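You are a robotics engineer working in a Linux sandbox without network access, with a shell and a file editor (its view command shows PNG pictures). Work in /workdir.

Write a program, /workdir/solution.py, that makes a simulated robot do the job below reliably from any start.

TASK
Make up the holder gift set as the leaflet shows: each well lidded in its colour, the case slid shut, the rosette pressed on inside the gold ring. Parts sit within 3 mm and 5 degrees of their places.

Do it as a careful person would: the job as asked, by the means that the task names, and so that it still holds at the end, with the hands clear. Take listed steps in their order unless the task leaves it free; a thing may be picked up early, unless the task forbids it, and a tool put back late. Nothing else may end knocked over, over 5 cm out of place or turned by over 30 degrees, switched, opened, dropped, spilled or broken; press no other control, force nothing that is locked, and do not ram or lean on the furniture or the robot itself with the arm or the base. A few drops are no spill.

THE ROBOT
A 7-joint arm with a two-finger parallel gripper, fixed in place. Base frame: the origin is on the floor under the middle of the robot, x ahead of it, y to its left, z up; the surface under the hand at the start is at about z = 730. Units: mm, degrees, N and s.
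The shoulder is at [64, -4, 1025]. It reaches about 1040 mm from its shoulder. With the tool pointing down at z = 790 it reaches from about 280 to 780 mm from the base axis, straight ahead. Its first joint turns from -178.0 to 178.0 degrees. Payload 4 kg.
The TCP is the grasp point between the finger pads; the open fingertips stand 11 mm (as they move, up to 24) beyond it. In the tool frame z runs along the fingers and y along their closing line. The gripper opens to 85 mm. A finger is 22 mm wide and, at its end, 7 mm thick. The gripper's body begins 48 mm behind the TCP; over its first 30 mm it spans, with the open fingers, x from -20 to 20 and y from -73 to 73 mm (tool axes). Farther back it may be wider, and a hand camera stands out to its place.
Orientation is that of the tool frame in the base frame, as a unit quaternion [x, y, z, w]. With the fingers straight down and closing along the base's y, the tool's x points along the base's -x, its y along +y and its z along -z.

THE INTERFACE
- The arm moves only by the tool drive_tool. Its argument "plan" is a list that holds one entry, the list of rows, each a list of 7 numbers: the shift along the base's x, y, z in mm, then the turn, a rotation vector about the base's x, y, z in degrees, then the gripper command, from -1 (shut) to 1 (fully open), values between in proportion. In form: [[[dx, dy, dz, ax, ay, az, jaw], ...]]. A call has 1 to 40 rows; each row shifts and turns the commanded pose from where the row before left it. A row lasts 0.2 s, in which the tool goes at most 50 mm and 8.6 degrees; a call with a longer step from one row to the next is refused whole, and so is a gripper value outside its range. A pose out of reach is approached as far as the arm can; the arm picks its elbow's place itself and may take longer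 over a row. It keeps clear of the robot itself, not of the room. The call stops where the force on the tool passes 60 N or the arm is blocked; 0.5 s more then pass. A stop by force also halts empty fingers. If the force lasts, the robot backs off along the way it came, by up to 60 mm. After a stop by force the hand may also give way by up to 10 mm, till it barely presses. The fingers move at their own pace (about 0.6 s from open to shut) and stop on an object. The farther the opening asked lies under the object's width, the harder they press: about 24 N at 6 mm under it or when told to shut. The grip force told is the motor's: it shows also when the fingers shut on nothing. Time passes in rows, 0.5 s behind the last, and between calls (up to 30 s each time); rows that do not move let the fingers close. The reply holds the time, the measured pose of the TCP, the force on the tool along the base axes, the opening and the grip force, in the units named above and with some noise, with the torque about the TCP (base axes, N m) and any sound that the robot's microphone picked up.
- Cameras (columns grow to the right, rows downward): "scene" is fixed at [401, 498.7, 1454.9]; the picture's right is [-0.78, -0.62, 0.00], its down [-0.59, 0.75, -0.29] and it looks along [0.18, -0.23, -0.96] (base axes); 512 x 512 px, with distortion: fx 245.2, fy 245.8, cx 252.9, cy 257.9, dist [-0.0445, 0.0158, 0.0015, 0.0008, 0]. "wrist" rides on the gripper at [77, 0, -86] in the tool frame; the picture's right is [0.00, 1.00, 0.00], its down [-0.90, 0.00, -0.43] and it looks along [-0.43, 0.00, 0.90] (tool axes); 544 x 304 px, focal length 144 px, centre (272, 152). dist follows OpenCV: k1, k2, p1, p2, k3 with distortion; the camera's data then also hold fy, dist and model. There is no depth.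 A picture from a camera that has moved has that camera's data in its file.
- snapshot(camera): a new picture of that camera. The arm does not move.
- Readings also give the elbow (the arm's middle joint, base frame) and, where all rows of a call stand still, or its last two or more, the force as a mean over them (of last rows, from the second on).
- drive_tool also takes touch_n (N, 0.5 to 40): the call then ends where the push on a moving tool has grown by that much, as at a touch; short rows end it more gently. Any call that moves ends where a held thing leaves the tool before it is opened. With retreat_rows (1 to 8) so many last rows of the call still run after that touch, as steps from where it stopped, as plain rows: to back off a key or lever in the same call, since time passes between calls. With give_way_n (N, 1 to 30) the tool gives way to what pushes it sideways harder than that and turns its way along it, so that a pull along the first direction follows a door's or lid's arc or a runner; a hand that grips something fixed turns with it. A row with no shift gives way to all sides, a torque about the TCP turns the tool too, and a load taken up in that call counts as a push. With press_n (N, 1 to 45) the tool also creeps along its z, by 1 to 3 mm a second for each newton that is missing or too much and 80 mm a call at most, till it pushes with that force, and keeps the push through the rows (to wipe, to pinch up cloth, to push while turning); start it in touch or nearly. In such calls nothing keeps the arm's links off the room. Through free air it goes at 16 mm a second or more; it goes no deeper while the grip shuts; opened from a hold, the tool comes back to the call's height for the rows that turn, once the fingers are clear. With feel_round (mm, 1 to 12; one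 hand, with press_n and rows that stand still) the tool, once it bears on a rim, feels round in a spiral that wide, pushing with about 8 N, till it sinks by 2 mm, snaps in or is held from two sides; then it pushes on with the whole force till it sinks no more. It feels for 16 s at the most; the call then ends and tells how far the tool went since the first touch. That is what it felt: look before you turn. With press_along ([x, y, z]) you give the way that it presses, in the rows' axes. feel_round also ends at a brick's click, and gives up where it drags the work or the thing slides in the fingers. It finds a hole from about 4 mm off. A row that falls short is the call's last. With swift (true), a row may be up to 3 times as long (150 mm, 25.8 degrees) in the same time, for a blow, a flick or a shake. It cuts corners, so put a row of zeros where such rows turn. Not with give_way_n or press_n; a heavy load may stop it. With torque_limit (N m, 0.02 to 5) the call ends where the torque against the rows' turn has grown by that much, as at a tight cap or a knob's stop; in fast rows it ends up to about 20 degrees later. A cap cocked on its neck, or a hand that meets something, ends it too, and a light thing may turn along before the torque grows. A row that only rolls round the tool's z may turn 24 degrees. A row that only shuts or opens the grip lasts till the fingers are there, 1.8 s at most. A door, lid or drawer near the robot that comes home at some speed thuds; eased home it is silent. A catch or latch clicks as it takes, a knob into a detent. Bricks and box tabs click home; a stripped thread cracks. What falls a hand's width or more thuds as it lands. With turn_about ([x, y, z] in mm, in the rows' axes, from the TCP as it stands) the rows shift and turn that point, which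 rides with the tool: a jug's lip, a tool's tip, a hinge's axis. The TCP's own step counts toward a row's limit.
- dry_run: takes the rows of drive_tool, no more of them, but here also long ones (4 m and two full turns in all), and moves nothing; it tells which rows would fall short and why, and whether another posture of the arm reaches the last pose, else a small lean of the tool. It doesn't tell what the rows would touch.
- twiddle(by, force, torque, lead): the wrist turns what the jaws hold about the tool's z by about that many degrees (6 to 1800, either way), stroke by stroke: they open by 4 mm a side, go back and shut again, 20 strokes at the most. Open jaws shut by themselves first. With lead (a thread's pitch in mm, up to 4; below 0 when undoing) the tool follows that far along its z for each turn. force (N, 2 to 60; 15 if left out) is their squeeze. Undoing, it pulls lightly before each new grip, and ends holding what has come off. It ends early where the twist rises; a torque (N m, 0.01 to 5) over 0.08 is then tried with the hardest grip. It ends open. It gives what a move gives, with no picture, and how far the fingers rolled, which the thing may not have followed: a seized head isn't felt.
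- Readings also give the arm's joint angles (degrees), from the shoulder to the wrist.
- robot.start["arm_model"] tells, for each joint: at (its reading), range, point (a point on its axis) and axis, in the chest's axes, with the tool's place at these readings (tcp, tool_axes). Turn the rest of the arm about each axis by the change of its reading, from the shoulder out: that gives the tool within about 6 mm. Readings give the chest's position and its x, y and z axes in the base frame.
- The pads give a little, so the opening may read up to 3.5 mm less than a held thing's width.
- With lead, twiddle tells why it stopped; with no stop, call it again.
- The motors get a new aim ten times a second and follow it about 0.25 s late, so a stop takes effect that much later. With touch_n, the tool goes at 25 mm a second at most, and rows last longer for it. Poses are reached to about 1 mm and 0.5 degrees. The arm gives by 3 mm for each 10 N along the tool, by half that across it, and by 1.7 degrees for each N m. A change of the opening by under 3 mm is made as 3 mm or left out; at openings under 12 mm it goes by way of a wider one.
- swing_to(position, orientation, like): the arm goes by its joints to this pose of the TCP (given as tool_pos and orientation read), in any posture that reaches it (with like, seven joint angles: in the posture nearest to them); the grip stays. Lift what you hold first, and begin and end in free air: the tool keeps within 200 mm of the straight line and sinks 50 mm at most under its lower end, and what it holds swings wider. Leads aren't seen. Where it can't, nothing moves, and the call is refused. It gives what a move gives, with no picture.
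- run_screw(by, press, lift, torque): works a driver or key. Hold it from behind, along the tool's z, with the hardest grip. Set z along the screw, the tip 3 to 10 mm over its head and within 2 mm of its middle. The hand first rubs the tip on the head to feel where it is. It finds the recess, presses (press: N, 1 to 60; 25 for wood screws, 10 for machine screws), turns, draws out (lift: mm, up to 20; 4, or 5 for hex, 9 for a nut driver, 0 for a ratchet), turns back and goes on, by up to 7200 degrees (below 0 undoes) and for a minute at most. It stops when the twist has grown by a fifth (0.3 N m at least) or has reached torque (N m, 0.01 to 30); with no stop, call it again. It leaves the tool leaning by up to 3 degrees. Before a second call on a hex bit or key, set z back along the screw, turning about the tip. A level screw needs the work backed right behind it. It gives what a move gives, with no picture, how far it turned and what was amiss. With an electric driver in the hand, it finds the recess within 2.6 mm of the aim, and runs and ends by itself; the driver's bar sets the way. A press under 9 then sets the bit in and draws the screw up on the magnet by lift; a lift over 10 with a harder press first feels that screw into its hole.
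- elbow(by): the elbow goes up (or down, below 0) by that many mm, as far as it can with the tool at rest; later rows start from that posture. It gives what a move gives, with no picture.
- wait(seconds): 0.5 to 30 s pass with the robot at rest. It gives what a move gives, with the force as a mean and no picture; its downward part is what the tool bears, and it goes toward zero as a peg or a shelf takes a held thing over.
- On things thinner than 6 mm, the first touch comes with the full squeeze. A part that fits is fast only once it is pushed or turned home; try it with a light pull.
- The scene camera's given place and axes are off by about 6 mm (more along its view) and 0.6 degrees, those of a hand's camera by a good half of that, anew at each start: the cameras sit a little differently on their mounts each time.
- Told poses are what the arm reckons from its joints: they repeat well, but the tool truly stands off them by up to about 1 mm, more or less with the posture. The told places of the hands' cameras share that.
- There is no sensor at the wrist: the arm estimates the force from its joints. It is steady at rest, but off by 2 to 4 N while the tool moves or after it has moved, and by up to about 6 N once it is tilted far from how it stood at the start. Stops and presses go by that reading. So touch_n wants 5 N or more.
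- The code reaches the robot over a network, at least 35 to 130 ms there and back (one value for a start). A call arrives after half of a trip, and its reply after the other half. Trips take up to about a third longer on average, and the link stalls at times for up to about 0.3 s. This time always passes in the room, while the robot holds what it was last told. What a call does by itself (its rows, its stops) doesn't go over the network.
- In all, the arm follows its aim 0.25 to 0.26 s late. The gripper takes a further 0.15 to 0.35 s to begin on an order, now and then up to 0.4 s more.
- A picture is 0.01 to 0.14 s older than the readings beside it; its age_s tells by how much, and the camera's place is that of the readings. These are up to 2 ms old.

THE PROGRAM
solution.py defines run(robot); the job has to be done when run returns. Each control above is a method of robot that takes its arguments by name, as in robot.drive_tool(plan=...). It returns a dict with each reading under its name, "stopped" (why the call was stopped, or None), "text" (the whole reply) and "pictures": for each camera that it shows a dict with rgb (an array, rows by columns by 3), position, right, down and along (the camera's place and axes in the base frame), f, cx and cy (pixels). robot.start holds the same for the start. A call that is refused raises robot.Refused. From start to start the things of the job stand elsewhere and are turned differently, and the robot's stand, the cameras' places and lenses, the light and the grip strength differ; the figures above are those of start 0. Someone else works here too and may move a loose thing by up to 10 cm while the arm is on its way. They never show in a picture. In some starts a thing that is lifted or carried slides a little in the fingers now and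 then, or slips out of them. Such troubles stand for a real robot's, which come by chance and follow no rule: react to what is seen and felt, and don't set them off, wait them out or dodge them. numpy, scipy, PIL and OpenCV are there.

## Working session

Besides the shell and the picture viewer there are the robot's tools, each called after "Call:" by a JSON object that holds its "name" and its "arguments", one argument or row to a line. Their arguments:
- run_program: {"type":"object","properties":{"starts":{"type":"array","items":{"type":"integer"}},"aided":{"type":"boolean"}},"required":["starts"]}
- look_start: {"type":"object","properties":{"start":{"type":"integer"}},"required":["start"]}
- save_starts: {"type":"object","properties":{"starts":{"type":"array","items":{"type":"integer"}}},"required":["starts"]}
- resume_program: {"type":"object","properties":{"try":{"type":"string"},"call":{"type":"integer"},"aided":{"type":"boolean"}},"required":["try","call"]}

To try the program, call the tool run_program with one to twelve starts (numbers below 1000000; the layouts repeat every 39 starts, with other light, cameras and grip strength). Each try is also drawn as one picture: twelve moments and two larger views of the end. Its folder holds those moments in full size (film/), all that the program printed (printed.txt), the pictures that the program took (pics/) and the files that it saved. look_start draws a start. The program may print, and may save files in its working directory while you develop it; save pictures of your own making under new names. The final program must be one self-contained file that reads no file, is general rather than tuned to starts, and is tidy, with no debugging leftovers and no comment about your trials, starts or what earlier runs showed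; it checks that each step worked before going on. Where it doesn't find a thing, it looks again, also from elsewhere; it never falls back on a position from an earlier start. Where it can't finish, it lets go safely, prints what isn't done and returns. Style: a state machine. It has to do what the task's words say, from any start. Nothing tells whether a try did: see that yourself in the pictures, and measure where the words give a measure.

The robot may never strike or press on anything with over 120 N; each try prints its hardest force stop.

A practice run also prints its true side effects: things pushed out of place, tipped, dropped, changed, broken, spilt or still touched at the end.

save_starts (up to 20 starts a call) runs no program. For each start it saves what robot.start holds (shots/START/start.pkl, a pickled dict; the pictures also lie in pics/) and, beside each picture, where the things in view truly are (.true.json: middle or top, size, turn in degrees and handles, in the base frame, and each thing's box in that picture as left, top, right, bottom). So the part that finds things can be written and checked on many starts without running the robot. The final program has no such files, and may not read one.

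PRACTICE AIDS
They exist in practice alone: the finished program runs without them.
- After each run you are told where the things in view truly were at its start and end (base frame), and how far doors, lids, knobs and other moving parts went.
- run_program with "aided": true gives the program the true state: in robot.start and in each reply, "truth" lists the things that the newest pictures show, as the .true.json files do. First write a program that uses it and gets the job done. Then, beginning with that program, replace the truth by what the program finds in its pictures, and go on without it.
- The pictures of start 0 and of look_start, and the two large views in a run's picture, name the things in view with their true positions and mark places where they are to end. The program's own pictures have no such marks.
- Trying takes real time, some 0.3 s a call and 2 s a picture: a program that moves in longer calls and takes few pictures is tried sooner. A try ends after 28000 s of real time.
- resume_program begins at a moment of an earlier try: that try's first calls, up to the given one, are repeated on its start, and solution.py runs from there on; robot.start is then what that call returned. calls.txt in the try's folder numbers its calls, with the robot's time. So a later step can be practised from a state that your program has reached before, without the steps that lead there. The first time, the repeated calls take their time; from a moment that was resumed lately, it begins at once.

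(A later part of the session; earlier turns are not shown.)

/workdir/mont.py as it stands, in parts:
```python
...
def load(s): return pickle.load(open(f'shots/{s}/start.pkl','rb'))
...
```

View /workdir/view/scene0.png

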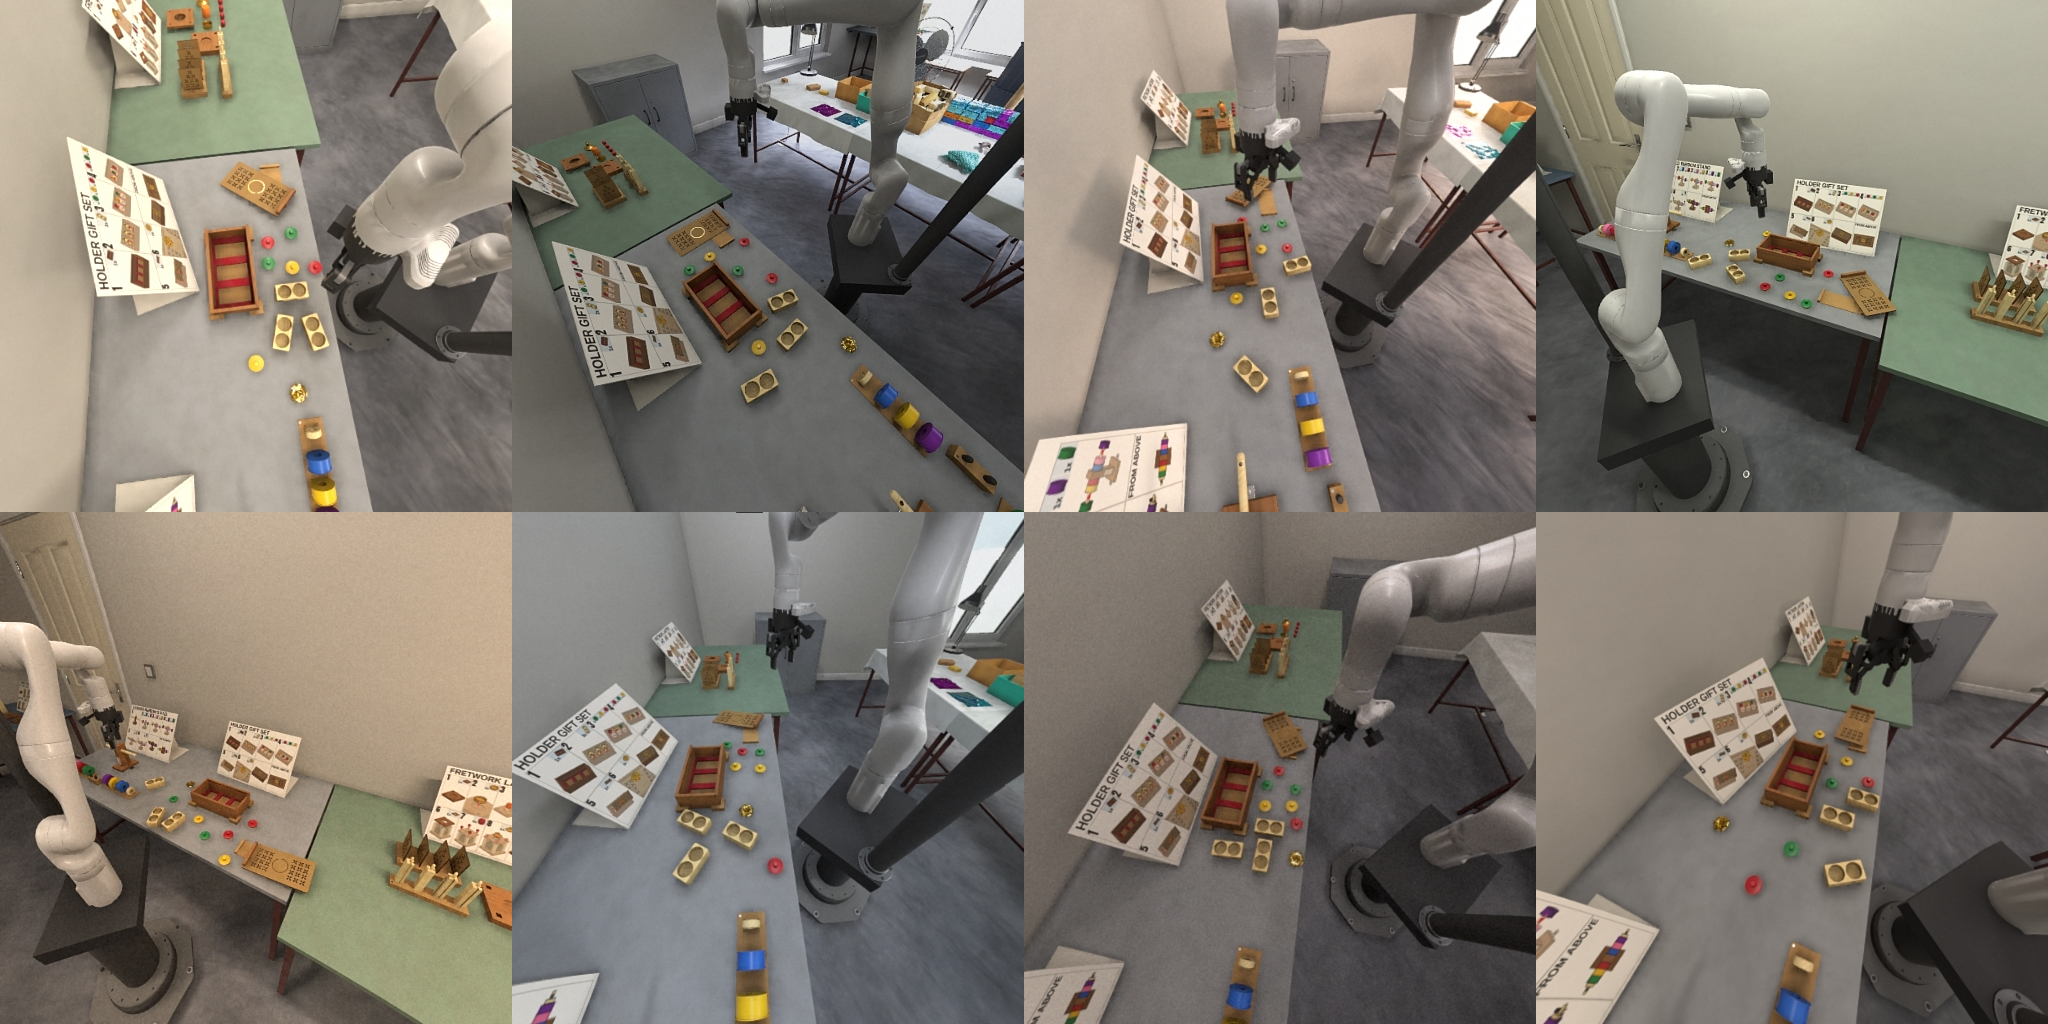

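```bash
cd /workdir; python3 - <<'E'
import json,collections
for s in [4,7,14,18,21]:
    t=json.load(open(f'shots/{s}/pics/000_scene.true.json'))['things']
    print(s)
    for th in t: print('   ',{k:v for k,v in th.items() if k!='box'})
E
```

```text
4
    {'name': 'waxed holder block', 'centre': [181.0, 561.0, 746.0], 'size': [92.0, 45.0, 33.0], 'yaw': 13.0, 'tilt': 0, 'foot_top_z': [730.0, 763.0]}
    {'name': 'waxed holder block', 'centre': [200.0, 300.0, 746.0], 'size': [92.0, 45.0, 33.0], 'yaw': 72.0, 'tilt': 0, 'foot_top_z': [730.0, 763.0]}
    {'name': 'waxed holder block', 'centre': [274.0, 250.0, 746.0], 'size': [92.0, 45.0, 33.0], 'yaw': 37.0, 'tilt': 0, 'foot_top_z': [730.0, 763.0]}
    {'name': 'knobbed lid', 'centre': [595.0, 152.0, 743.0], 'size': [42.0, 42.0, 26.0], 'yaw': 99.0, 'tilt': 0, 'foot_top_z': [730.0, 755.0]}
    {'name': 'knobbed lid', 'centre': [448.0, 13.0, 743.0], 'size': [42.0, 42.0, 26.0], 'yaw': 126.0, 'tilt': 0, 'foot_top_z': [730.0, 755.0]}
    {'name': 'knobbed lid', 'centre': [393.0, 146.0, 743.0], 'size': [42.0, 42.0, 26.0], 'yaw': -32.0, 'tilt': 0, 'foot_top_z': [730.0, 755.0]}
    {'name': 'knobbed lid', 'centre': [377.0, 243.0, 743.0], 'size': [42.0, 42.0, 26.0], 'yaw': -17.0, 'tilt': 0, 'foot_top_z': [730.0, 755.0]}
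    {'name': 'knobbed lid', 'centre': [272.0, 414.0, 743.0], 'size': [42.0, 42.0, 26.0], 'yaw': -55.0, 'tilt': 0, 'foot_top_z': [730.0, 755.0]}
    {'name': 'knobbed lid', 'centre': [484.0, 124.0, 743.0], 'size': [42.0, 42.0, 26.0], 'yaw': -56.0, 'tilt': 0, 'foot_top_z': [730.0, 755.0]}
    {'name': 'sliding fretwork lid', 'centre': [626.0, -68.0, 753.0], 'size': [234.0, 119.0, 20.0], 'yaw': 137.0, 'tilt': 5, 'foot_top_z': [733.0, 773.0]}
    {'name': 'stick-on rosette', 'centre': [361.0, 513.0, 740.0], 'size': [44.0, 44.0, 21.0], 'yaw': 78.0, 'tilt': 0, 'foot_top_z': [730.0, 751.0]}
    {'name': 'wooden collar', 'centre': [65.0, 519.0, 754.0], 'size': [40.0, 40.0, 14.0], 'yaw': -49.0, 'tilt': 90, 'foot_top_z': [734.0, 774.0]}
    {'name': 'narrow ribbon reel', 'centre': [24.0, 560.0, 763.0], 'size': [58.0, 58.0, 26.0], 'yaw': 130.0, 'tilt': 90, 'foot_top_z': [734.0, 792.0]}
    {'name': 'narrow ribbon reel', 'centre': [-17.0, 601.0, 763.0], 'size': [58.0, 58.0, 26.0], 'yaw': 130.0, 'tilt': 90, 'foot_top_z': [734.0, 792.0]}
    {'name': 'narrow ribbon reel', 'centre': [-58.0, 642.0, 763.0], 'size': [58.0, 58.0, 26.0], 'yaw': 130.0, 'tilt': 90, 'foot_top_z': [734.0, 792.0]}
7
    {'name': 'waxed holder block', 'centre': [277.0, 317.0, 746.0], 'size': [92.0, 45.0, 33.0], 'yaw': -106.0, 'tilt': 0, 'foot_top_z': [730.0, 763.0]}
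    {'name': 'waxed holder block', 'centre': [430.0, 147.0, 746.0], 'size': [92.0, 45.0, 33.0], 'yaw': -137.0, 'tilt': 0, 'foot_top_z': [730.0, 763.0]}
    {'name': 'waxed holder block', 'centre': [411.0, 253.0, 746.0], 'size': [92.0, 45.0, 33.0], 'yaw': 45.0, 'tilt': 0, 'foot_top_z': [730.0, 763.0]}
    {'name': 'knobbed lid', 'centre': [347.0, 527.0, 743.0], 'size': [42.0, 42.0, 26.0], 'yaw': -18.0, 'tilt': 0, 'foot_top_z': [730.0, 755.0]}
    {'name': 'knobbed lid', 'centre': [589.0, 93.0, 743.0], 'size': [42.0, 42.0, 26.0], 'yaw': 70.0, 'tilt': 0, 'foot_top_z': [730.0, 755.0]}
    {'name': 'knobbed lid', 'centre': [528.0, 195.0, 743.0], 'size': [42.0, 42.0, 26.0], 'yaw': 7.0, 'tilt': 0, 'foot_top_z': [730.0, 755.0]}
    {'name': 'knobbed lid', 'centre': [757.0, 110.0, 743.0], 'size': [42.0, 42.0, 26.0], 'yaw': -71.0, 'tilt': 0, 'foot_top_z': [730.0, 755.0]}
    {'name': 'knobbed lid', 'centre': [388.0, 407.0, 743.0], 'size': [42.0, 42.0, 26.0], 'yaw': 131.0, 'tilt': 0, 'foot_top_z': [730.0, 755.0]}
    {'name': 'knobbed lid', 'centre': [482.0, 82.0, 743.0], 'size': [42.0, 42.0, 26.0], 'yaw': -114.0, 'tilt': 0, 'foot_top_z': [730.0, 755.0]}
    {'name': 'sliding fretwork lid', 'centre': [744.0, -60.0, 752.0], 'size': [234.0, 119.0, 20.0], 'yaw': -51.0, 'tilt': 0, 'foot_top_z': [742.0, 762.0]}
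    {'name': 'stick-on rosette', 'centre': [538.0, 561.0, 740.0], 'size': [44.0, 44.0, 21.0], 'yaw': 142.0, 'tilt': 0, 'foot_top_z': [730.0, 751.0]}
    {'name': 'presentation case', 'centre': [596.0, 285.0, 766.0], 'size': [244.0, 130.0, 73.0], 'yaw': -45.0, 'tilt': 0, 'foot_top_z': [730.0, 803.0]}
    {'name': 'leaflet', 'centre': [790.0, 414.0, 863.0], 'size': [420.0, 193.0, 265.0], 'yaw': -59.0, 'tilt': 0, 'foot_top_z': [730.0, 995.0]}
14
    {'name': 'waxed holder block', 'centre': [446.0, 601.0, 746.0], 'size': [92.0, 45.0, 33.0], 'yaw': -110.0, 'tilt': 0, 'foot_top_z': [730.0, 763.0]}
    {'name': 'waxed holder block', 'centre': [311.0, 519.0, 746.0], 'size': [92.0, 45.0, 33.0], 'yaw': 69.0, 'tilt': 0, 'foot_top_z': [730.0, 763.0]}
    {'name': 'waxed holder block', 'centre': [423.0, 283.0, 746.0], 'size': [92.0, 45.0, 33.0], 'yaw': 17.0, 'tilt': 0, 'foot_top_z': [730.0, 763.0]}
    {'name': 'knobbed lid', 'centre': [446.0, 178.0, 743.0], 'size': [42.0, 42.0, 26.0], 'yaw': 140.0, 'tilt': 0, 'foot_top_z': [730.0, 755.0]}
    {'name': 'knobbed lid', 'centre': [497.0, 137.0, 743.0], 'size': [42.0, 42.0, 26.0], 'yaw': -51.0, 'tilt': 0, 'foot_top_z': [730.0, 755.0]}
    {'name': 'knobbed lid', 'centre': [554.0, 103.0, 743.0], 'size': [42.0, 42.0, 26.0], 'yaw': 142.0, 'tilt': 0, 'foot_top_z': [730.0, 755.0]}
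    {'name': 'knobbed lid', 'centre': [480.0, 480.0, 743.0], 'size': [42.0, 42.0, 26.0], 'yaw': 84.0, 'tilt': 0, 'foot_top_z': [730.0, 755.0]}
    {'name': 'knobbed lid', 'centre': [812.0, 136.0, 743.0], 'size': [42.0, 42.0, 26.0], 'yaw': 55.0, 'tilt': 0, 'foot_top_z': [730.0, 755.0]}
    {'name': 'knobbed lid', 'centre': [553.0, 238.0, 743.0], 'size': [42.0, 42.0, 26.0], 'yaw': 169.0, 'tilt': 0, 'foot_top_z': [730.0, 755.0]}
    {'name': 'sliding fretwork lid', 'centre': [718.0, -3.0, 752.0], 'size': [234.0, 119.0, 20.0], 'yaw': -45.0, 'tilt': 0, 'foot_top_z': [742.0, 762.0]}
    {'name': 'stick-on rosette', 'centre': [282.0, 413.0, 740.0], 'size': [44.0, 44.0, 21.0], 'yaw': -132.0, 'tilt': 0, 'foot_top_z': [730.0, 751.0]}
    {'name': 'wooden collar', 'centre': [206.0, 519.0, 754.0], 'size': [40.0, 40.0, 14.0], 'yaw': -49.0, 'tilt': 90, 'foot_top_z': [734.0, 774.0]}
    {'name': 'narrow ribbon reel', 'centre': [165.0, 560.0, 763.0], 'size': [58.0, 58.0, 26.0], 'yaw': 130.0, 'tilt': 90, 'foot_top_z': [734.0, 792.0]}
    {'name': 'narrow ribbon reel', 'centre': [124.0, 601.0, 763.0], 'size': [58.0, 58.0, 26.0], 'yaw': 130.0, 'tilt': 90, 'foot_top_z': [734.0, 792.0]}
    {'name': 'narrow ribbon reel', 'centre': [83.0, 642.0, 763.0], 'size': [58.0, 58.0, 26.0], 'yaw': 130.0, 'tilt': 90, 'foot_top_z': [734.0, 792.0]}
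    {'name': 'stop peg', 'centre': [14.0, 676.0, 758.0], 'size': [14.0, 14.0, 48.0], 'yaw': -45.0, 'tilt': 0, 'foot_top_z': [734.0, 782.0]}
18
    {'name': 'waxed holder block', 'centre': [590.0, 610.0, 746.0], 'size': [92.0, 45.0, 33.0], 'yaw': -29.0, 'tilt': 0, 'foot_top_z': [730.0, 763.0]}
    {'name': 'waxed holder block', 'centre': [425.0, 537.0, 746.0], 'size': [92.0, 45.0, 33.0], 'yaw': 76.0, 'tilt': 0, 'foot_top_z': [730.0, 763.0]}
    {'name': 'waxed holder block', 'centre': [392.0, 255.0, 746.0], 'size': [92.0, 45.0, 33.0], 'yaw': -35.0, 'tilt': 0, 'foot_top_z': [730.0, 763.0]}
    {'name': 'knobbed lid', 'centre': [489.0, 168.0, 743.0], 'size': [42.0, 42.0, 26.0], 'yaw': -40.0, 'tilt': 0, 'foot_top_z': [730.0, 755.0]}
    {'name': 'knobbed lid', 'centre': [351.0, 346.0, 743.0], 'size': [42.0, 42.0, 26.0], 'yaw': -73.0, 'tilt': 0, 'foot_top_z': [730.0, 755.0]}
    {'name': 'knobbed lid', 'centre': [561.0, 63.0, 743.0], 'size': [42.0, 42.0, 26.0], 'yaw': -36.0, 'tilt': 0, 'foot_top_z': [730.0, 755.0]}
    {'name': 'knobbed lid', 'centre': [500.0, 459.0, 743.0], 'size': [42.0, 42.0, 26.0], 'yaw': -70.0, 'tilt': 0, 'foot_top_z': [730.0, 755.0]}
    {'name': 'knobbed lid', 'centre': [589.0, 208.0, 743.0], 'size': [42.0, 42.0, 26.0], 'yaw': -25.0, 'tilt': 0, 'foot_top_z': [730.0, 755.0]}
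    {'name': 'knobbed lid', 'centre': [618.0, 118.0, 743.0], 'size': [42.0, 42.0, 26.0], 'yaw': 106.0, 'tilt': 0, 'foot_top_z': [730.0, 755.0]}
    {'name': 'sliding fretwork lid', 'centre': [757.0, 55.0, 747.0], 'size': [234.0, 119.0, 20.0], 'yaw': 64.0, 'tilt': 3, 'foot_top_z': [730.0, 764.0]}
    {'name': 'stick-on rosette', 'centre': [342.0, 581.0, 740.0], 'size': [44.0, 44.0, 21.0], 'yaw': -25.0, 'tilt': 0, 'foot_top_z': [730.0, 751.0]}
    {'name': 'wooden collar', 'centre': [206.0, 519.0, 754.0], 'size': [40.0, 40.0, 14.0], 'yaw': -49.0, 'tilt': 90, 'foot_top_z': [734.0, 774.0]}
    {'name': 'narrow ribbon reel', 'centre': [165.0, 560.0, 763.0], 'size': [58.0, 58.0, 26.0], 'yaw': 130.0, 'tilt': 90, 'foot_top_z': [734.0, 792.0]}
    {'name': 'narrow ribbon reel', 'centre': [124.0, 601.0, 763.0], 'size': [58.0, 58.0, 26.0], 'yaw': 130.0, 'tilt': 90, 'foot_top_z': [734.0, 792.0]}
    {'name': 'narrow ribbon reel', 'centre': [83.0, 642.0, 763.0], 'size': [58.0, 58.0, 26.0], 'yaw': 130.0, 'tilt': 90, 'foot_top_z': [734.0, 792.0]}
    {'name': 'presentation case', 'centre': [631.0, 320.0, 766.0], 'size': [244.0, 130.0, 73.0], 'yaw': -45.0, 'tilt': 0, 'foot_top_z': [730.0, 803.0]}
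21
    {'name': 'waxed holder block', 'centre': [202.0, 366.0, 746.0], 'size': [92.0, 45.0, 33.0], 'yaw': 115.0, 'tilt': 0, 'foot_top_z': [730.0, 763.0]}
    {'name': 'waxed holder block', 'centre': [280.0, 281.0, 746.0], 'size': [92.0, 45.0, 33.0], 'yaw': 72.0, 'tilt': 0, 'foot_top_z': [730.0, 763.0]}
    {'name': 'waxed holder block', 'centre': [399.0, 204.0, 746.0], 'size': [92.0, 45.0, 33.0], 'yaw': 51.0, 'tilt': 0, 'foot_top_z': [730.0, 763.0]}
    {'name': 'knobbed lid', 'centre': [389.0, 83.0, 743.0], 'size': [42.0, 42.0, 26.0], 'yaw': 112.0, 'tilt': 0, 'foot_top_z': [730.0, 755.0]}
    {'name': 'knobbed lid', 'centre': [667.0, 99.0, 743.0], 'size': [42.0, 42.0, 26.0], 'yaw': 12.0, 'tilt': 0, 'foot_top_z': [730.0, 755.0]}
    {'name': 'knobbed lid', 'centre': [500.0, 0.0, 743.0], 'size': [42.0, 42.0, 26.0], 'yaw': -53.0, 'tilt': 0, 'foot_top_z': [730.0, 755.0]}
    {'name': 'knobbed lid', 'centre': [422.0, 387.0, 743.0], 'size': [42.0, 42.0, 26.0], 'yaw': -120.0, 'tilt': 0, 'foot_top_z': [730.0, 755.0]}
    {'name': 'knobbed lid', 'centre': [498.0, 128.0, 743.0], 'size': [42.0, 42.0, 26.0], 'yaw': 116.0, 'tilt': 0, 'foot_top_z': [730.0, 755.0]}
    {'name': 'knobbed lid', 'centre': [549.0, 77.0, 743.0], 'size': [42.0, 42.0, 26.0], 'yaw': -39.0, 'tilt': 0, 'foot_top_z': [730.0, 755.0]}
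    {'name': 'sliding fretwork lid', 'centre': [700.0, -155.0, 751.0], 'size': [234.0, 119.0, 20.0], 'yaw': -35.0, 'tilt': 5, 'foot_top_z': [730.0, 772.0]}
    {'name': 'stick-on rosette', 'centre': [348.0, 419.0, 740.0], 'size': [44.0, 44.0, 21.0], 'yaw': 14.0, 'tilt': 0, 'foot_top_z': [730.0, 751.0]}
    {'name': 'presentation case', 'centre': [561.0, 250.0, 766.0], 'size': [244.0, 130.0, 73.0], 'yaw': -45.0, 'tilt': 0, 'foot_top_z': [730.0, 803.0]}
    {'name': 'wooden collar', 'centre': [136.0, 448.0, 754.0], 'size': [40.0, 40.0, 14.0], 'yaw': -49.0, 'tilt': 90, 'foot_top_z': [734.0, 774.0]}
    {'name': 'narrow ribbon reel', 'centre': [95.0, 489.0, 763.0], 'size': [58.0, 58.0, 26.0], 'yaw': 130.0, 'tilt': 90, 'foot_top_z': [734.0, 792.0]}
    {'name': 'leaflet', 'centre': [727.0, 436.0, 863.0], 'size': [420.0, 193.0, 265.0], 'yaw': -53.0, 'tilt': 0, 'foot_top_z': [730.0, 995.0]}
    {'name': 'narrow ribbon reel', 'centre': [54.0, 530.0, 763.0], 'size': [58.0, 58.0, 26.0], 'yaw': 130.0, 'tilt': 90, 'foot_top_z': [734.0, 792.0]}
```

```bash
cd /workdir; python3 - <<'E'
import json,collections
for s in range(40):
    for c in ['scene','wrist']:
        t=json.load(open(f'shots/{s}/pics/000_{c}.true.json'))['things']
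        for th in t:
            if th['name'] in('leaflet',): print(s,c,{k:v for k,v in th.items()})
names=collections.Counter()
for s in range(40):
    for c in ['scene','wrist']:
        t=json.load(open(f'shots/{s}/pics/000_{c}.true.json'))['things']
        for th in t: names[th['name']]+=1
print(names)
E
cat > lib0.py <<'E'
import numpy as np, cv2, pickle
from scipy.spatial.transform import Rotation as Rot

def tool_R(psi, pitch=0.0):
    base = np.array([[-1., 0, 0], [0, 1, 0], [0, 0, -1]])
    return Rot.from_euler('z', psi, degrees=True).as_matrix() @ Rot.from_euler('y', -pitch, degrees=True).as_matrix() @ base

class Arm:
    def __init__(s, robot):
        s.r = robot; s.last = robot.start
        s.p = np.array(s.last['tool_pos'], float); s.R = Rot.from_quat(s.last['orientation']).as_matrix(); s.jaw = 1.0
        s.n=0
    def sync(s):
        s.p = np.array(s.last['tool_pos'], float); s.R = Rot.from_quat(s.last['orientation']).as_matrix()
    def go(s, p=None, R=None, jaw=None, step=40, **kw):
        p = s.p if p is None else np.array(p, float); R = s.R if R is None else R
        if jaw is not None: s.jaw = jaw
        d = p - s.p; rv = Rot.from_matrix(R @ s.R.T).as_rotvec(degrees=True)
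        n = max(1, int(np.ceil(max(np.linalg.norm(d) / step, np.linalg.norm(rv) / 8))))
        rows = [list(map(float, np.r_[d / n, rv / n, s.jaw]))] * n
        for k in range(0, n, 40):
            s.last = s.r.drive_tool(plan=[rows[k:k + 40]], **kw)
        s.p, s.R = p, R
        if s.last['stopped']: print('STOP', s.last['stopped']); s.sync()
        return s.last
    def snap(s, name, cam='wrist'):
        r = s.r.snapshot(camera=cam)
        pickle.dump(r, open(f'{name}.pkl', 'wb'))
        return r
E
cat lib0.py > solution.py; cat >> solution.py <<'E'

def run(robot):
    a = Arm(robot)
    print(robot.start.get('truth'))
    r=a.go([400,300,1030], tool_R(45))
    print(r['text'], r.keys(), r['pictures'].keys())
    r=a.snap('a'); print(r['text'], r['truth'])
    r=a.go([480,400,950], tool_R(45,35)); print(r['text'])
    r=a.snap('b'); 
    r=a.go([560,450,900], tool_R(45,35)); print(r['text'])
    r=a.snap('c'); print(r['truth'])
E
```

```text
7 scene {'name': 'leaflet', 'centre': [790.0, 414.0, 863.0], 'size': [420.0, 193.0, 265.0], 'yaw': -59.0, 'tilt': 0, 'foot_top_z': [730.0, 995.0], 'box': [117, 146, 260, 293]}
7 wrist {'name': 'leaflet', 'centre': [790.0, 414.0, 863.0], 'size': [420.0, 193.0, 265.0], 'yaw': -59.0, 'tilt': 0, 'foot_top_z': [730.0, 995.0], 'box': [281, 136, 531, 290]}
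21 scene {'name': 'leaflet', 'centre': [727.0, 436.0, 863.0], 'size': [420.0, 193.0, 265.0], 'yaw': -53.0, 'tilt': 0, 'foot_top_z': [730.0, 995.0], 'box': [203, 226, 282, 299]}
21 wrist {'name': 'leaflet', 'centre': [727.0, 436.0, 863.0], 'size': [420.0, 193.0, 265.0], 'yaw': -53.0, 'tilt': 0, 'foot_top_z': [730.0, 995.0], 'box': [223, 171, 399, 304]}
26 scene {'name': 'leaflet', 'centre': [766.0, 423.0, 863.0], 'size': [420.0, 193.0, 265.0], 'yaw': -40.0, 'tilt': 0, 'foot_top_z': [730.0, 995.0], 'box': [132, 181, 235, 317]}
26 wrist {'name': 'leaflet', 'centre': [766.0, 423.0, 863.0], 'size': [420.0, 193.0, 265.0], 'yaw': -40.0, 'tilt': 0, 'foot_top_z': [730.0, 995.0], 'box': [255, 140, 448, 276]}
33 scene {'name': 'leaflet', 'centre': [732.0, 438.0, 863.0], 'size': [420.0, 193.0, 265.0], 'yaw': -57.0, 'tilt': 0, 'foot_top_z': [730.0, 995.0], 'box': [-5, 216, 198, 496]}
33 wrist {'name': 'leaflet', 'centre': [732.0, 438.0, 863.0], 'size': [420.0, 193.0, 265.0], 'yaw': -57.0, 'tilt': 0, 'foot_top_z': [730.0, 995.0], 'box': [288, 128, 544, 304]}
Counter({'knobbed lid': 480, 'waxed holder block': 240, 'sliding fretwork lid': 80, 'stick-on rosette': 80, 'narrow ribbon reel': 78, 'presentation case': 44, 'wooden collar': 36, 'stop peg': 10, 'leaflet': 8})
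```

Call:
{"name": "run_program", "arguments": {
  "starts": [0],
  "aided": true
}}

```text
start 0: the program ran to its end; ended at 5 s after 6 calls; force stops 0; side effects: none; picture: runs/004_start0/film.png
truly, at the start (base frame, mm): waxed holder block middle [269.0, 385.0, 746.0], turned 146.0 degrees; waxed holder block middle [337.0, 441.0, 746.0], turned -63.0 degrees; waxed holder block middle [385.0, 333.0, 746.0], turned 45.0 degrees; knobbed lid middle [370.0, 225.0, 743.0], turned -47.0 degrees; knobbed lid middle [425.0, 268.0, 743.0], turned -69.0 degrees; knobbed lid middle [493.0, 178.0, 743.0], turned -51.0 degrees; knobbed lid middle [346.0, 550.0, 743.0], turned 76.0 degrees; knobbed lid middle [490.0, 302.0, 743.0], turned 153.0 degrees; knobbed lid middle [532.0, 249.0, 743.0], turned -58.0 degrees; sliding fretwork lid middle [681.0, 110.0, 747.0], turned -176.0 degrees; stick-on rosette middle [212.0, 541.0, 740.0], turned 119.0 degrees; presentation case middle [561.0, 391.0, 766.0], turned -45.0 degrees
truly, at the end (base frame, mm): waxed holder block middle [269.0, 385.0, 746.0], turned 146.0 degrees; waxed holder block middle [337.0, 441.0, 746.0], turned -63.0 degrees; waxed holder block middle [385.0, 333.0, 746.0], turned 45.0 degrees; knobbed lid middle [370.0, 225.0, 743.0], turned -47.0 degrees; knobbed lid middle [425.0, 268.0, 743.0], turned -69.0 degrees; knobbed lid middle [346.0, 550.0, 743.0], turned 76.0 degrees; sliding fretwork lid middle [681.0, 110.0, 747.0], turned -176.0 degrees; stick-on rosette middle [212.0, 541.0, 740.0], turned 119.0 degrees; presentation case middle [561.0, 391.0, 766.0], turned -45.0 degrees; leaflet middle [832.0, 474.0, 863.0], turned -30.0 degrees
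7]
elbow: [232.0, 64.7, 1403.0]
joints allow a turn about the tool's z of: [360.0, -50.0]
chest position: [0.0, -0.1, 1024.8]
chest axes: [[1.0, 0.0, 0.0001], [0.0, 1.0, 0.0], [-0.0001, 0.0, 1.0]]
t: 5.2
tool_pos: [560.5, 449.3, 899.5]
orientation: [-0.365, 0.882, 0.114, 0.277]
wrist_force: [-1.9, -0.4, -2.1]
moment: [0.13, -0.38, 0.12]
gripper_width: 85.3
grasp_force: 0.0
joint angles: [24.9, 40.8, -25.8, 92.1, 44.7, 19.5, 146.6]
elbow: [309.9, 109.3, 1345.1]
joints allow a turn about the tool's z of: [360.0, -50.0]
chest position: [0.1, -0.1, 1024.8]
chest axes: [[1.0, 0.0, 0.0], [0.0, 1.0, 0.0], [0.0, 0.0, 1.0]]
[{'name': 'waxed holder block', 'centre': [269.0, 385.0, 746.0], 'size': [92.0, 45.0, 33.0], 'yaw': 146.0, 'tilt': 0, 'foot_top_z': [730.0, 763.0]}, {'name': 'waxed holder block', 'centre': [337.0, 441.0, 746.0], 'size': [92.0, 45.0, 33.0], 'yaw': -63.0, 'tilt': 0, 'foot_top_z': [730.0, 763.0]}, {'name': 'waxed holder block', 'centre': [385.0, 333.0, 746.0], 'size': [92.0, 45.0, 33.0], 'yaw': 45.0, 'tilt': 0, 'foot_top_z': [730.0, 763.0]}, {'name': 'knobbed lid', 'centre': [370.0, 225.0, 743.0], 'size': [42.0, 42.0, 26.0], 'yaw': -47.0, 'tilt': 0, 'foot_top_z': [730.0, 755.0]}, {'name': 'knobbed lid', 'centre': [425.0, 268.0, 743.0], 'size': [42.0, 42.0, 26.0], 'yaw': -69.0, 'tilt': 0, 'foot_top_z': [730.0, 755.0]}, {'name': 'knobbed lid', 'centre': [493.0, 178.0, 743.0], 'size': [42.0, 42.0, 26.0], 'yaw': -51.0, 'tilt': 0, 'foot_top_z': [730.0, 755.0]}, {'name': 'knobbed lid', 'centre': [346.0, 550.0, 743.0], 'size': [42.0, 42.0, 26.0], 'yaw': 76.0, 'tilt': 0, 'foot_top_z': [730.0, 755.0]}, {'name': 'knobbed lid', 'centre': [490.0, 302.0, 743.0], 'size': [42.0, 42.0, 26.0], 'yaw': 153.0, 'tilt': 0, 'foot_top_z': [730.0, 755.0]}, {'name': 'knobbed lid', 'centre':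 [532.0, 249.0, 743.0], 'size': [42.0, 42.0, 26.0], 'yaw': -58.0, 'tilt': 0, 'foot_top_z': [730.0, 755.0]}, {'name': 'sliding fretwork lid', 'centre': [681.0, 110.0, 747.0], 'size': [234.0, 119.0, 20.0], 'yaw': -176.0, 'tilt': 4, 'foot_top_z': [730.0, 765.0]}, {'name': 'stick-on rosette', 'centre': [212.0, 541.0, 740.0], 'size': [44.0, 44.0, 21.0], 'yaw': 119.0, 'tilt': 0, 'foot_top_z': [730.0, 751.0]}, {'name': 'presentation case', 'centre': [561.0, 391.0, 766.0], 'size': [244.0, 130.0, 73.0], 'yaw': -45.0, 'tilt': 0, 'foot_top_z': [730.0, 803.0]}, {'name': 'leaflet', 'centre': [832.0, 474.0, 863.0], 'size': [420.0, 193.0, 265.0], 'yaw': -30.0, 'tilt': 0, 'foot_top_z': [730.0, 995.0]}]
```

```bash
cd /workdir; ls -R runs/004_start0; cat runs/004_start0/calls.txt; head -c 1500 runs/004_start0/printed.txt | tail -c 100; grep -n "dict_keys" runs/004_start0/printed.txt; python3 - <<'E'
import pickle,cv2,numpy as np
ims=[pickle.load(open(f'runs/004_start0/{n}.pkl','rb'))['pictures']['wrist']['rgb'] for n in 'abc']
M=np.vstack([cv2.resize(i,None,fx=2.5,fy=2.5,interpolation=cv2.INTER_CUBIC) for i in (ims[0],ims[2])])
cv2.imwrite('view/v.png',M[...,::-1])
E
```

```text
runs/004_start0:
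a.pkl
b.pkl
c.pkl
calls.txt
film
film.png
pics
printed.txt
solution.py

runs/004_start0/film:
00_0s.png
01_0s.png
02_0s.png
03_5s.png
04_5s.png
05_5s.png
06_5s.png
07_5s.png
08_5s.png
09_5s.png
10_5s.png
11_5s.png

runs/004_start0/pics:
000_scene.json
000_scene.png
000_wrist.json
000_wrist.png
002_wrist.json
002_wrist.png
004_wrist.json
004_wrist.png
007_wrist.json
007_wrist.png
1 2.0 s drive_tool
2 2.1 s snapshot
3 3.8 s drive_tool
4 3.9 s snapshot
5 5.2 s drive_tool
6 5.3 s snapshot
'tilt': 4, 'foot_top_z': [730.0, 765.0]}, {'name': 'stick-on rosette', 'centre': [212.0, 541.0, 740.13:chest axes: [[1.0, 0.0, 0.0], [0.0, 1.0, 0.0], [0.0, 0.0, 1.0]] dict_keys(['stopped', 'text', 't', 'tool_pos', 'orientation', 'wrist_force', 'moment', 'gripper_width', 'grasp_force', 'joint angles', 'elbow', "joints allow a turn about the tool's z of", 'chest position', 'chest axes', 'truth', 'pictures']) dict_keys([])
```

View /workdir/view/v.png

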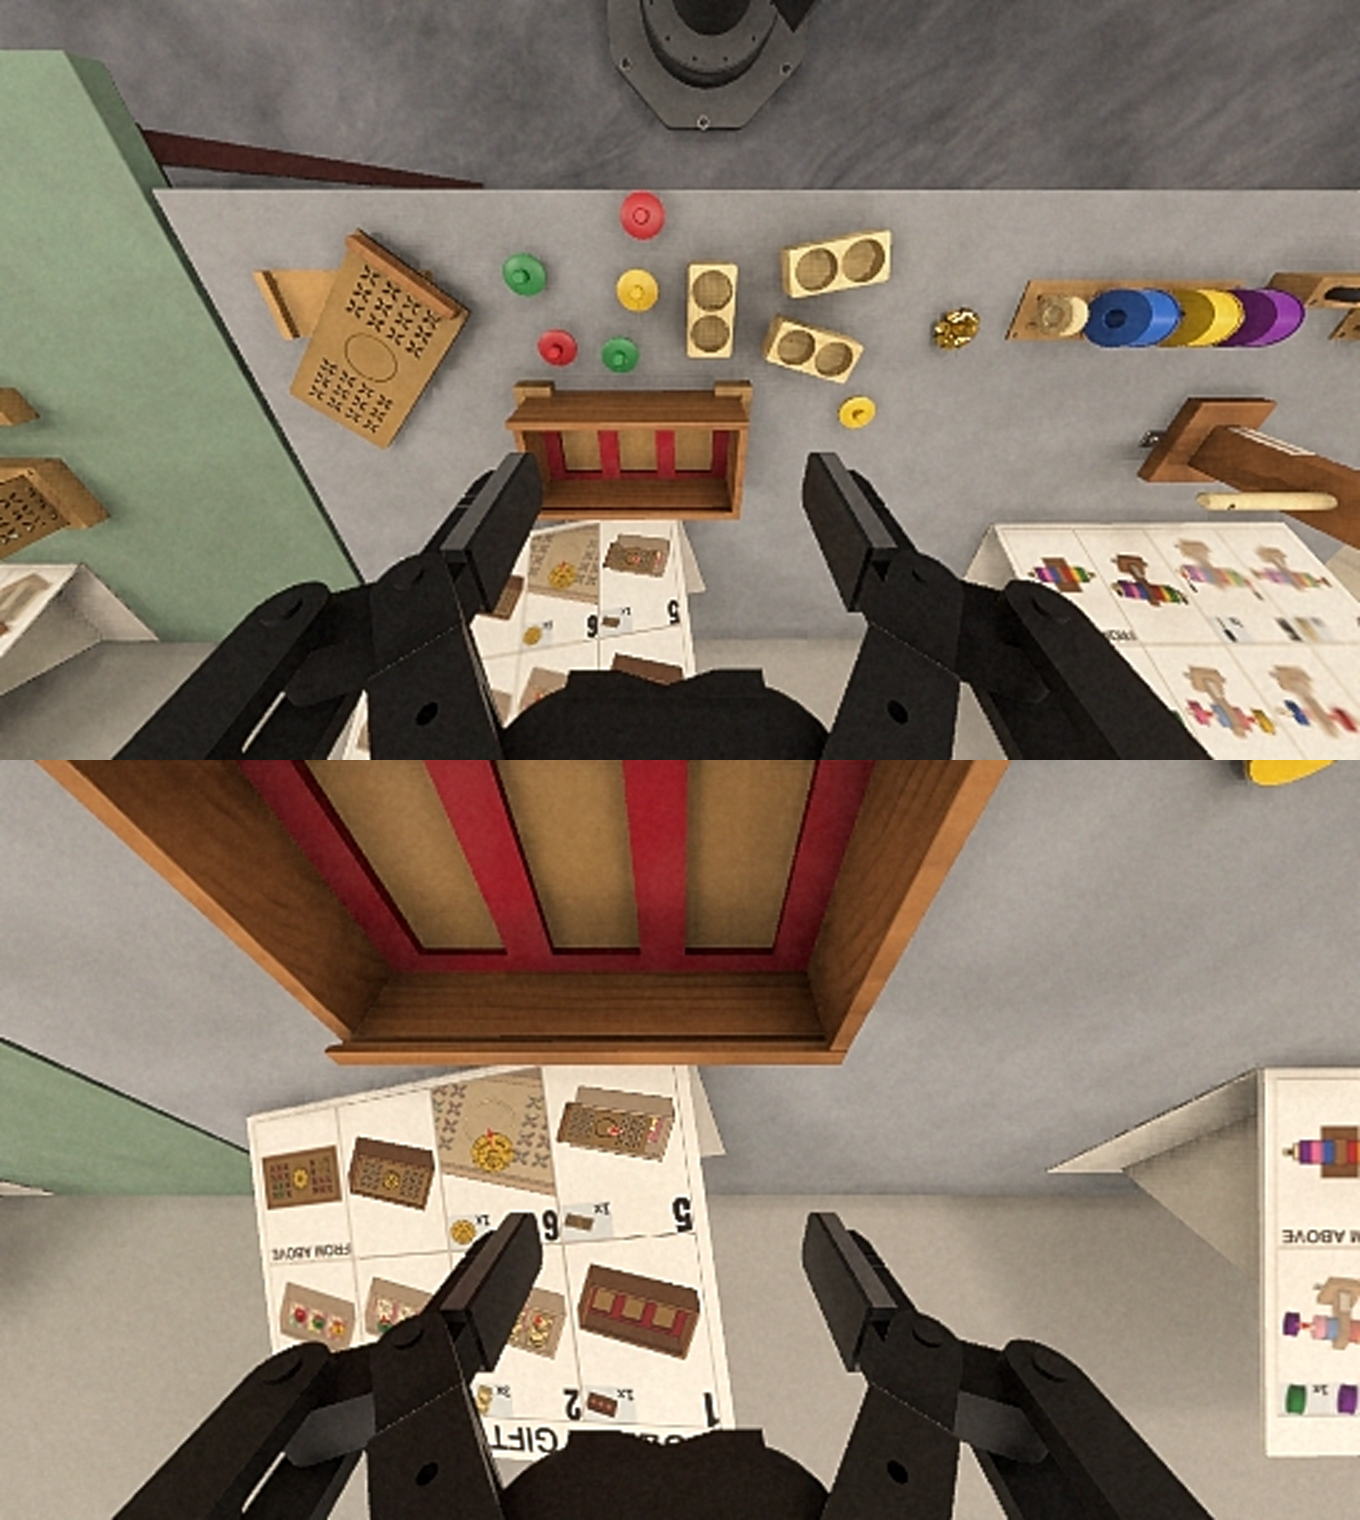

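```bash
cd /workdir; cat >> lib0.py <<'E'

CAM = np.array([77., 0, -86])
def cam_pose(pos, psi, look):
    R = tool_R(psi, look - 25.4)
    return np.array(pos) - R @ CAM, R
E
cat lib0.py > solution.py; cat >> solution.py <<'E'

def run(robot):
    a = Arm(robot)
    r=a.go([400,300,1030], tool_R(45))
    r=a.snap('a')
    r=a.go([480,360,950], tool_R(45,35))
    r=a.snap('b'); 
    L=[t for t in r['truth'] if t['name']=='leaflet']
    print(L)
    L=L[0]
    psi=L['yaw']+90; f=np.array([np.cos(np.radians(psi)),np.sin(np.radians(psi)),0]); l=np.array([-f[1],f[0],0])
    c=np.array(L['centre'])-25*f
    n=-f*np.cos(np.radians(27))+np.array([0,0,np.sin(np.radians(27))])
    up=np.cross(l,n); up*=np.sign(up[2])
    a.go(*cam_pose(c+n*220,psi,78)); a.snap('c')
    k=0
    for dl,du in [(110,60),(-110,60),(-110,-40),(110,-40)]:
        a.go(*cam_pose(c+n*150+l*dl+up*du,psi,70)); a.snap(f'd{k}'); k+=1
E
```

```text
(no output)
```

Call:
{"name": "run_program", "arguments": {
  "starts": [0,1,2,7],
  "aided": true
}}

```text
start 0: the program ran to its end; ended at 14 s after 14 calls; force stops 0; side effects: none; picture: runs/005_start0/film.png
truly, at the start (base frame, mm): waxed holder block middle [269.0, 385.0, 746.0], turned 146.0 degrees; waxed holder block middle [337.0, 441.0, 746.0], turned -63.0 degrees; waxed holder block middle [385.0, 333.0, 746.0], turned 45.0 degrees; knobbed lid middle [370.0, 225.0, 743.0], turned -47.0 degrees; knobbed lid middle [425.0, 268.0, 743.0], turned -69.0 degrees; knobbed lid middle [493.0, 178.0, 743.0], turned -51.0 degrees; knobbed lid middle [346.0, 550.0, 743.0], turned 76.0 degrees; knobbed lid middle [490.0, 302.0, 743.0], turned 153.0 degrees; knobbed lid middle [532.0, 249.0, 743.0], turned -58.0 degrees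; sliding fretwork lid middle [681.0, 110.0, 747.0], turned -176.0 degrees; stick-on rosette middle [212.0, 541.0, 740.0], turned 119.0 degrees; presentation case middle [561.0, 391.0, 766.0], turned -45.0 degrees
truly, at the end (base frame, mm): waxed holder block middle [269.0, 385.0, 746.0], turned 146.0 degrees; waxed holder block middle [337.0, 441.0, 746.0], turned -63.0 degrees; knobbed lid middle [493.0, 178.0, 743.0], turned -51.0 degrees; knobbed lid middle [346.0, 550.0, 743.0], turned 76.0 degrees; knobbed lid middle [490.0, 302.0, 743.0], turned 153.0 degrees; knobbed lid middle [532.0, 249.0, 743.0], turned -58.0 degrees; sliding fretwork lid middle [681.0, 110.0, 747.0], turned -176.0 degrees; stick-on rosette middle [212.0, 541.0, 740.0], turned 119.0 degrees; presentation case middle [561.0, 391.0, 766.0], turned -45.0 degrees; leaflet middle [832.0, 474.0, 863.0], turned -30.0 degrees; wooden collar middle [136.0, 590.0, 754.0], turned -49.0 degrees; narrow ribbon reel middle [95.0, 631.0, 763.0], turned 130.0 degrees
[{'name': 'leaflet', 'centre': [832.0, 474.0, 863.0], 'size': [420.0, 193.0, 265.0], 'yaw': -30.0, 'tilt': 0, 'foot_top_z': [730.0, 995.0]}]

start 1: the program ran to its end; ended at 16 s after 14 calls; force stops 0; side effects: none; picture: runs/005_start1/film.png
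truly, at the start (base frame, mm): waxed holder block middle [335.0, 411.0, 746.0], turned 48.0 degrees; waxed holder block middle [423.0, 553.0, 746.0], turned -149.0 degrees; waxed holder block middle [365.0, 302.0, 746.0], turned -152.0 degrees; knobbed lid middle [404.0, 210.0, 743.0], turned -68.0 degrees; knobbed lid middle [642.0, 130.0, 743.0], turned -174.0 degrees; knobbed lid middle [528.0, 185.0, 743.0], turned -56.0 degrees; knobbed lid middle [433.0, 450.0, 743.0], turned 154.0 degrees; knobbed lid middle [705.0, 194.0, 743.0], turned 51.0 degrees; knobbed lid middle [520.0, 49.0, 743.0], turned 55.0 degrees; sliding fretwork lid middle [713.0, 10.0, 748.0], turned -136.0 degrees; stick-on rosette middle [164.0, 426.0, 740.0], turned -107.0 degrees
truly, at the end (base frame, mm): waxed holder block middle [335.0, 411.0, 746.0], turned 48.0 degrees; waxed holder block middle [423.0, 553.0, 746.0], turned -149.0 degrees; waxed holder block middle [365.0, 302.0, 746.0], turned -152.0 degrees; knobbed lid middle [404.0, 210.0, 743.0], turned -68.0 degrees; knobbed lid middle [528.0, 185.0, 743.0], turned -56.0 degrees; knobbed lid middle [433.0, 450.0, 743.0], turned 154.0 degrees; knobbed lid middle [520.0, 49.0, 743.0], turned 55.0 degrees; sliding fretwork lid middle [713.0, 10.0, 748.0], turned -136.0 degrees; stick-on rosette middle [164.0, 426.0, 740.0], turned -107.0 degrees; leaflet middle [803.0, 411.0, 863.0], turned -49.0 degrees; presentation case middle [561.0, 320.0, 766.0], turned -45.0 degrees
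[{'name': 'leaflet', 'centre': [803.0, 411.0, 863.0], 'size': [420.0, 193.0, 265.0], 'yaw': -49.0, 'tilt': 0, 'foot_top_z': [730.0, 995.0]}]

start 2: the program ran to its end; ended at 12 s after 14 calls; force stops 0; side effects: none; picture: runs/005_start2/film.png
truly, at the start (base frame, mm): waxed holder block middle [265.0, 394.0, 746.0], turned -45.0 degrees; waxed holder block middle [180.0, 595.0, 746.0], turned -6.0 degrees; waxed holder block middle [271.0, 222.0, 746.0], turned -126.0 degrees; knobbed lid middle [348.0, 170.0, 743.0], turned 3.0 degrees; knobbed lid middle [366.0, 442.0, 743.0], turned -146.0 degrees; knobbed lid middle [438.0, 75.0, 743.0], turned 38.0 degrees; knobbed lid middle [426.0, 232.0, 743.0], turned -122.0 degrees; knobbed lid middle [480.0, 135.0, 743.0], turned 103.0 degrees; knobbed lid middle [583.0, 159.0, 743.0], turned 14.0 degrees; sliding fretwork lid middle [685.0, -18.0, 748.0], turned 93.0 degrees; stick-on rosette middle [324.0, 579.0, 740.0], turned 131.0 degrees; presentation case middle [490.0, 320.0, 766.0], turned -45.0 degrees
truly, at the end (base frame, mm): waxed holder block middle [265.0, 394.0, 746.0], turned -45.0 degrees; waxed holder block middle [180.0, 595.0, 746.0], turned -6.0 degrees; waxed holder block middle [271.0, 222.0, 746.0], turned -126.0 degrees; knobbed lid middle [348.0, 170.0, 743.0], turned 3.0 degrees; knobbed lid middle [366.0, 442.0, 743.0], turned -146.0 degrees; knobbed lid middle [438.0, 75.0, 743.0], turned 38.0 degrees; knobbed lid middle [426.0, 232.0, 743.0], turned -122.0 degrees; knobbed lid middle [480.0, 135.0, 743.0], turned 103.0 degrees; knobbed lid middle [583.0, 159.0, 743.0], turned 14.0 degrees; sliding fretwork lid middle [685.0, -18.0, 748.0],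 turned 93.0 degrees; stick-on rosette middle [324.0, 579.0, 740.0], turned 131.0 degrees; leaflet middle [724.0, 398.0, 863.0], turned -41.0 degrees; presentation case middle [490.0, 320.0, 766.0], turned -45.0 degrees
[{'name': 'leaflet', 'centre': [724.0, 398.0, 863.0], 'size': [420.0, 193.0, 265.0], 'yaw': -41.0, 'tilt': 0, 'foot_top_z': [730.0, 995.0]}]

start 7: the program ran to its end; ended at 13 s after 14 calls; force stops 0; side effects: none; picture: runs/005_start7/film.png
truly, at the start (base frame, mm): waxed holder block middle [277.0, 317.0, 746.0], turned -106.0 degrees; waxed holder block middle [430.0, 147.0, 746.0], turned -137.0 degrees; waxed holder block middle [411.0, 253.0, 746.0], turned 45.0 degrees; knobbed lid middle [347.0, 527.0, 743.0], turned -18.0 degrees; knobbed lid middle [589.0, 93.0, 743.0], turned 70.0 degrees; knobbed lid middle [528.0, 195.0, 743.0], turned 7.0 degrees; knobbed lid middle [757.0, 110.0, 743.0], turned -71.0 degrees; knobbed lid middle [388.0, 407.0, 743.0], turned 131.0 degrees; knobbed lid middle [482.0, 82.0, 743.0], turned -114.0 degrees; sliding fretwork lid middle [744.0, -60.0, 752.0], turned -51.0 degrees; stick-on rosette middle [538.0, 561.0, 740.0], turned 142.0 degrees; presentation case middle [596.0, 285.0, 766.0], turned -45.0 degrees; leaflet middle [790.0, 414.0, 863.0], turned -59.0 degrees
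truly, at the end (base frame, mm): waxed holder block middle [277.0, 317.0, 746.0], turned -106.0 degrees; waxed holder block middle [430.0, 147.0, 746.0], turned -137.0 degrees; waxed holder block middle [411.0, 253.0, 746.0], turned 45.0 degrees; knobbed lid middle [347.0, 527.0, 743.0], turned -18.0 degrees; knobbed lid middle [589.0, 93.0, 743.0], turned 70.0 degrees; knobbed lid middle [528.0, 195.0, 743.0], turned 7.0 degrees; knobbed lid middle [757.0, 110.0, 743.0], turned -71.0 degrees; knobbed lid middle [388.0, 407.0, 743.0], turned 131.0 degrees; knobbed lid middle [482.0, 82.0, 743.0], turned -114.0 degrees; sliding fretwork lid middle [744.0, -60.0, 752.0], turned -51.0 degrees; stick-on rosette middle [538.0, 561.0, 740.0], turned 142.0 degrees; leaflet middle [790.0, 414.0, 863.0], turned -59.0 degrees; presentation case middle [596.0, 285.0, 766.0], turned -45.0 degrees
[{'name': 'leaflet', 'centre': [790.0, 414.0, 863.0], 'size': [420.0, 193.0, 265.0], 'yaw': -59.0, 'tilt': 0, 'foot_top_z': [730.0, 995.0]}]
```

```bash
cd /workdir; python3 - <<'E'
import pickle,cv2,numpy as np
ims=[pickle.load(open(f'runs/005_start{s}/c.pkl','rb'))['pictures']['wrist']['rgb'][::-1,::-1][60:,100:444] for s in [0,1,2,7]]
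ims=[cv2.resize(i,None,fx=2.8,fy=2.8,interpolation=cv2.INTER_CUBIC) for i in ims]
M=np.vstack([np.hstack(ims[:2]),np.hstack(ims[2:])])
cv2.imwrite('view/v.png',M[...,::-1])
ims=[pickle.load(open(f'runs/005_start0/d{s}.pkl','rb'))['pictures']['wrist']['rgb'][::-1,::-1][60:,120:424] for s in [0,1,3,2]]
ims=[cv2.resize(i,None,fx=3.2,fy=3.2,interpolation=cv2.INTER_CUBIC) for i in ims]
M=np.vstack([np.hstack(ims[:2]),np.hstack(ims[2:])])
cv2.imwrite('view/v2.png',M[...,::-1])
E
```

```text
(no output)
```

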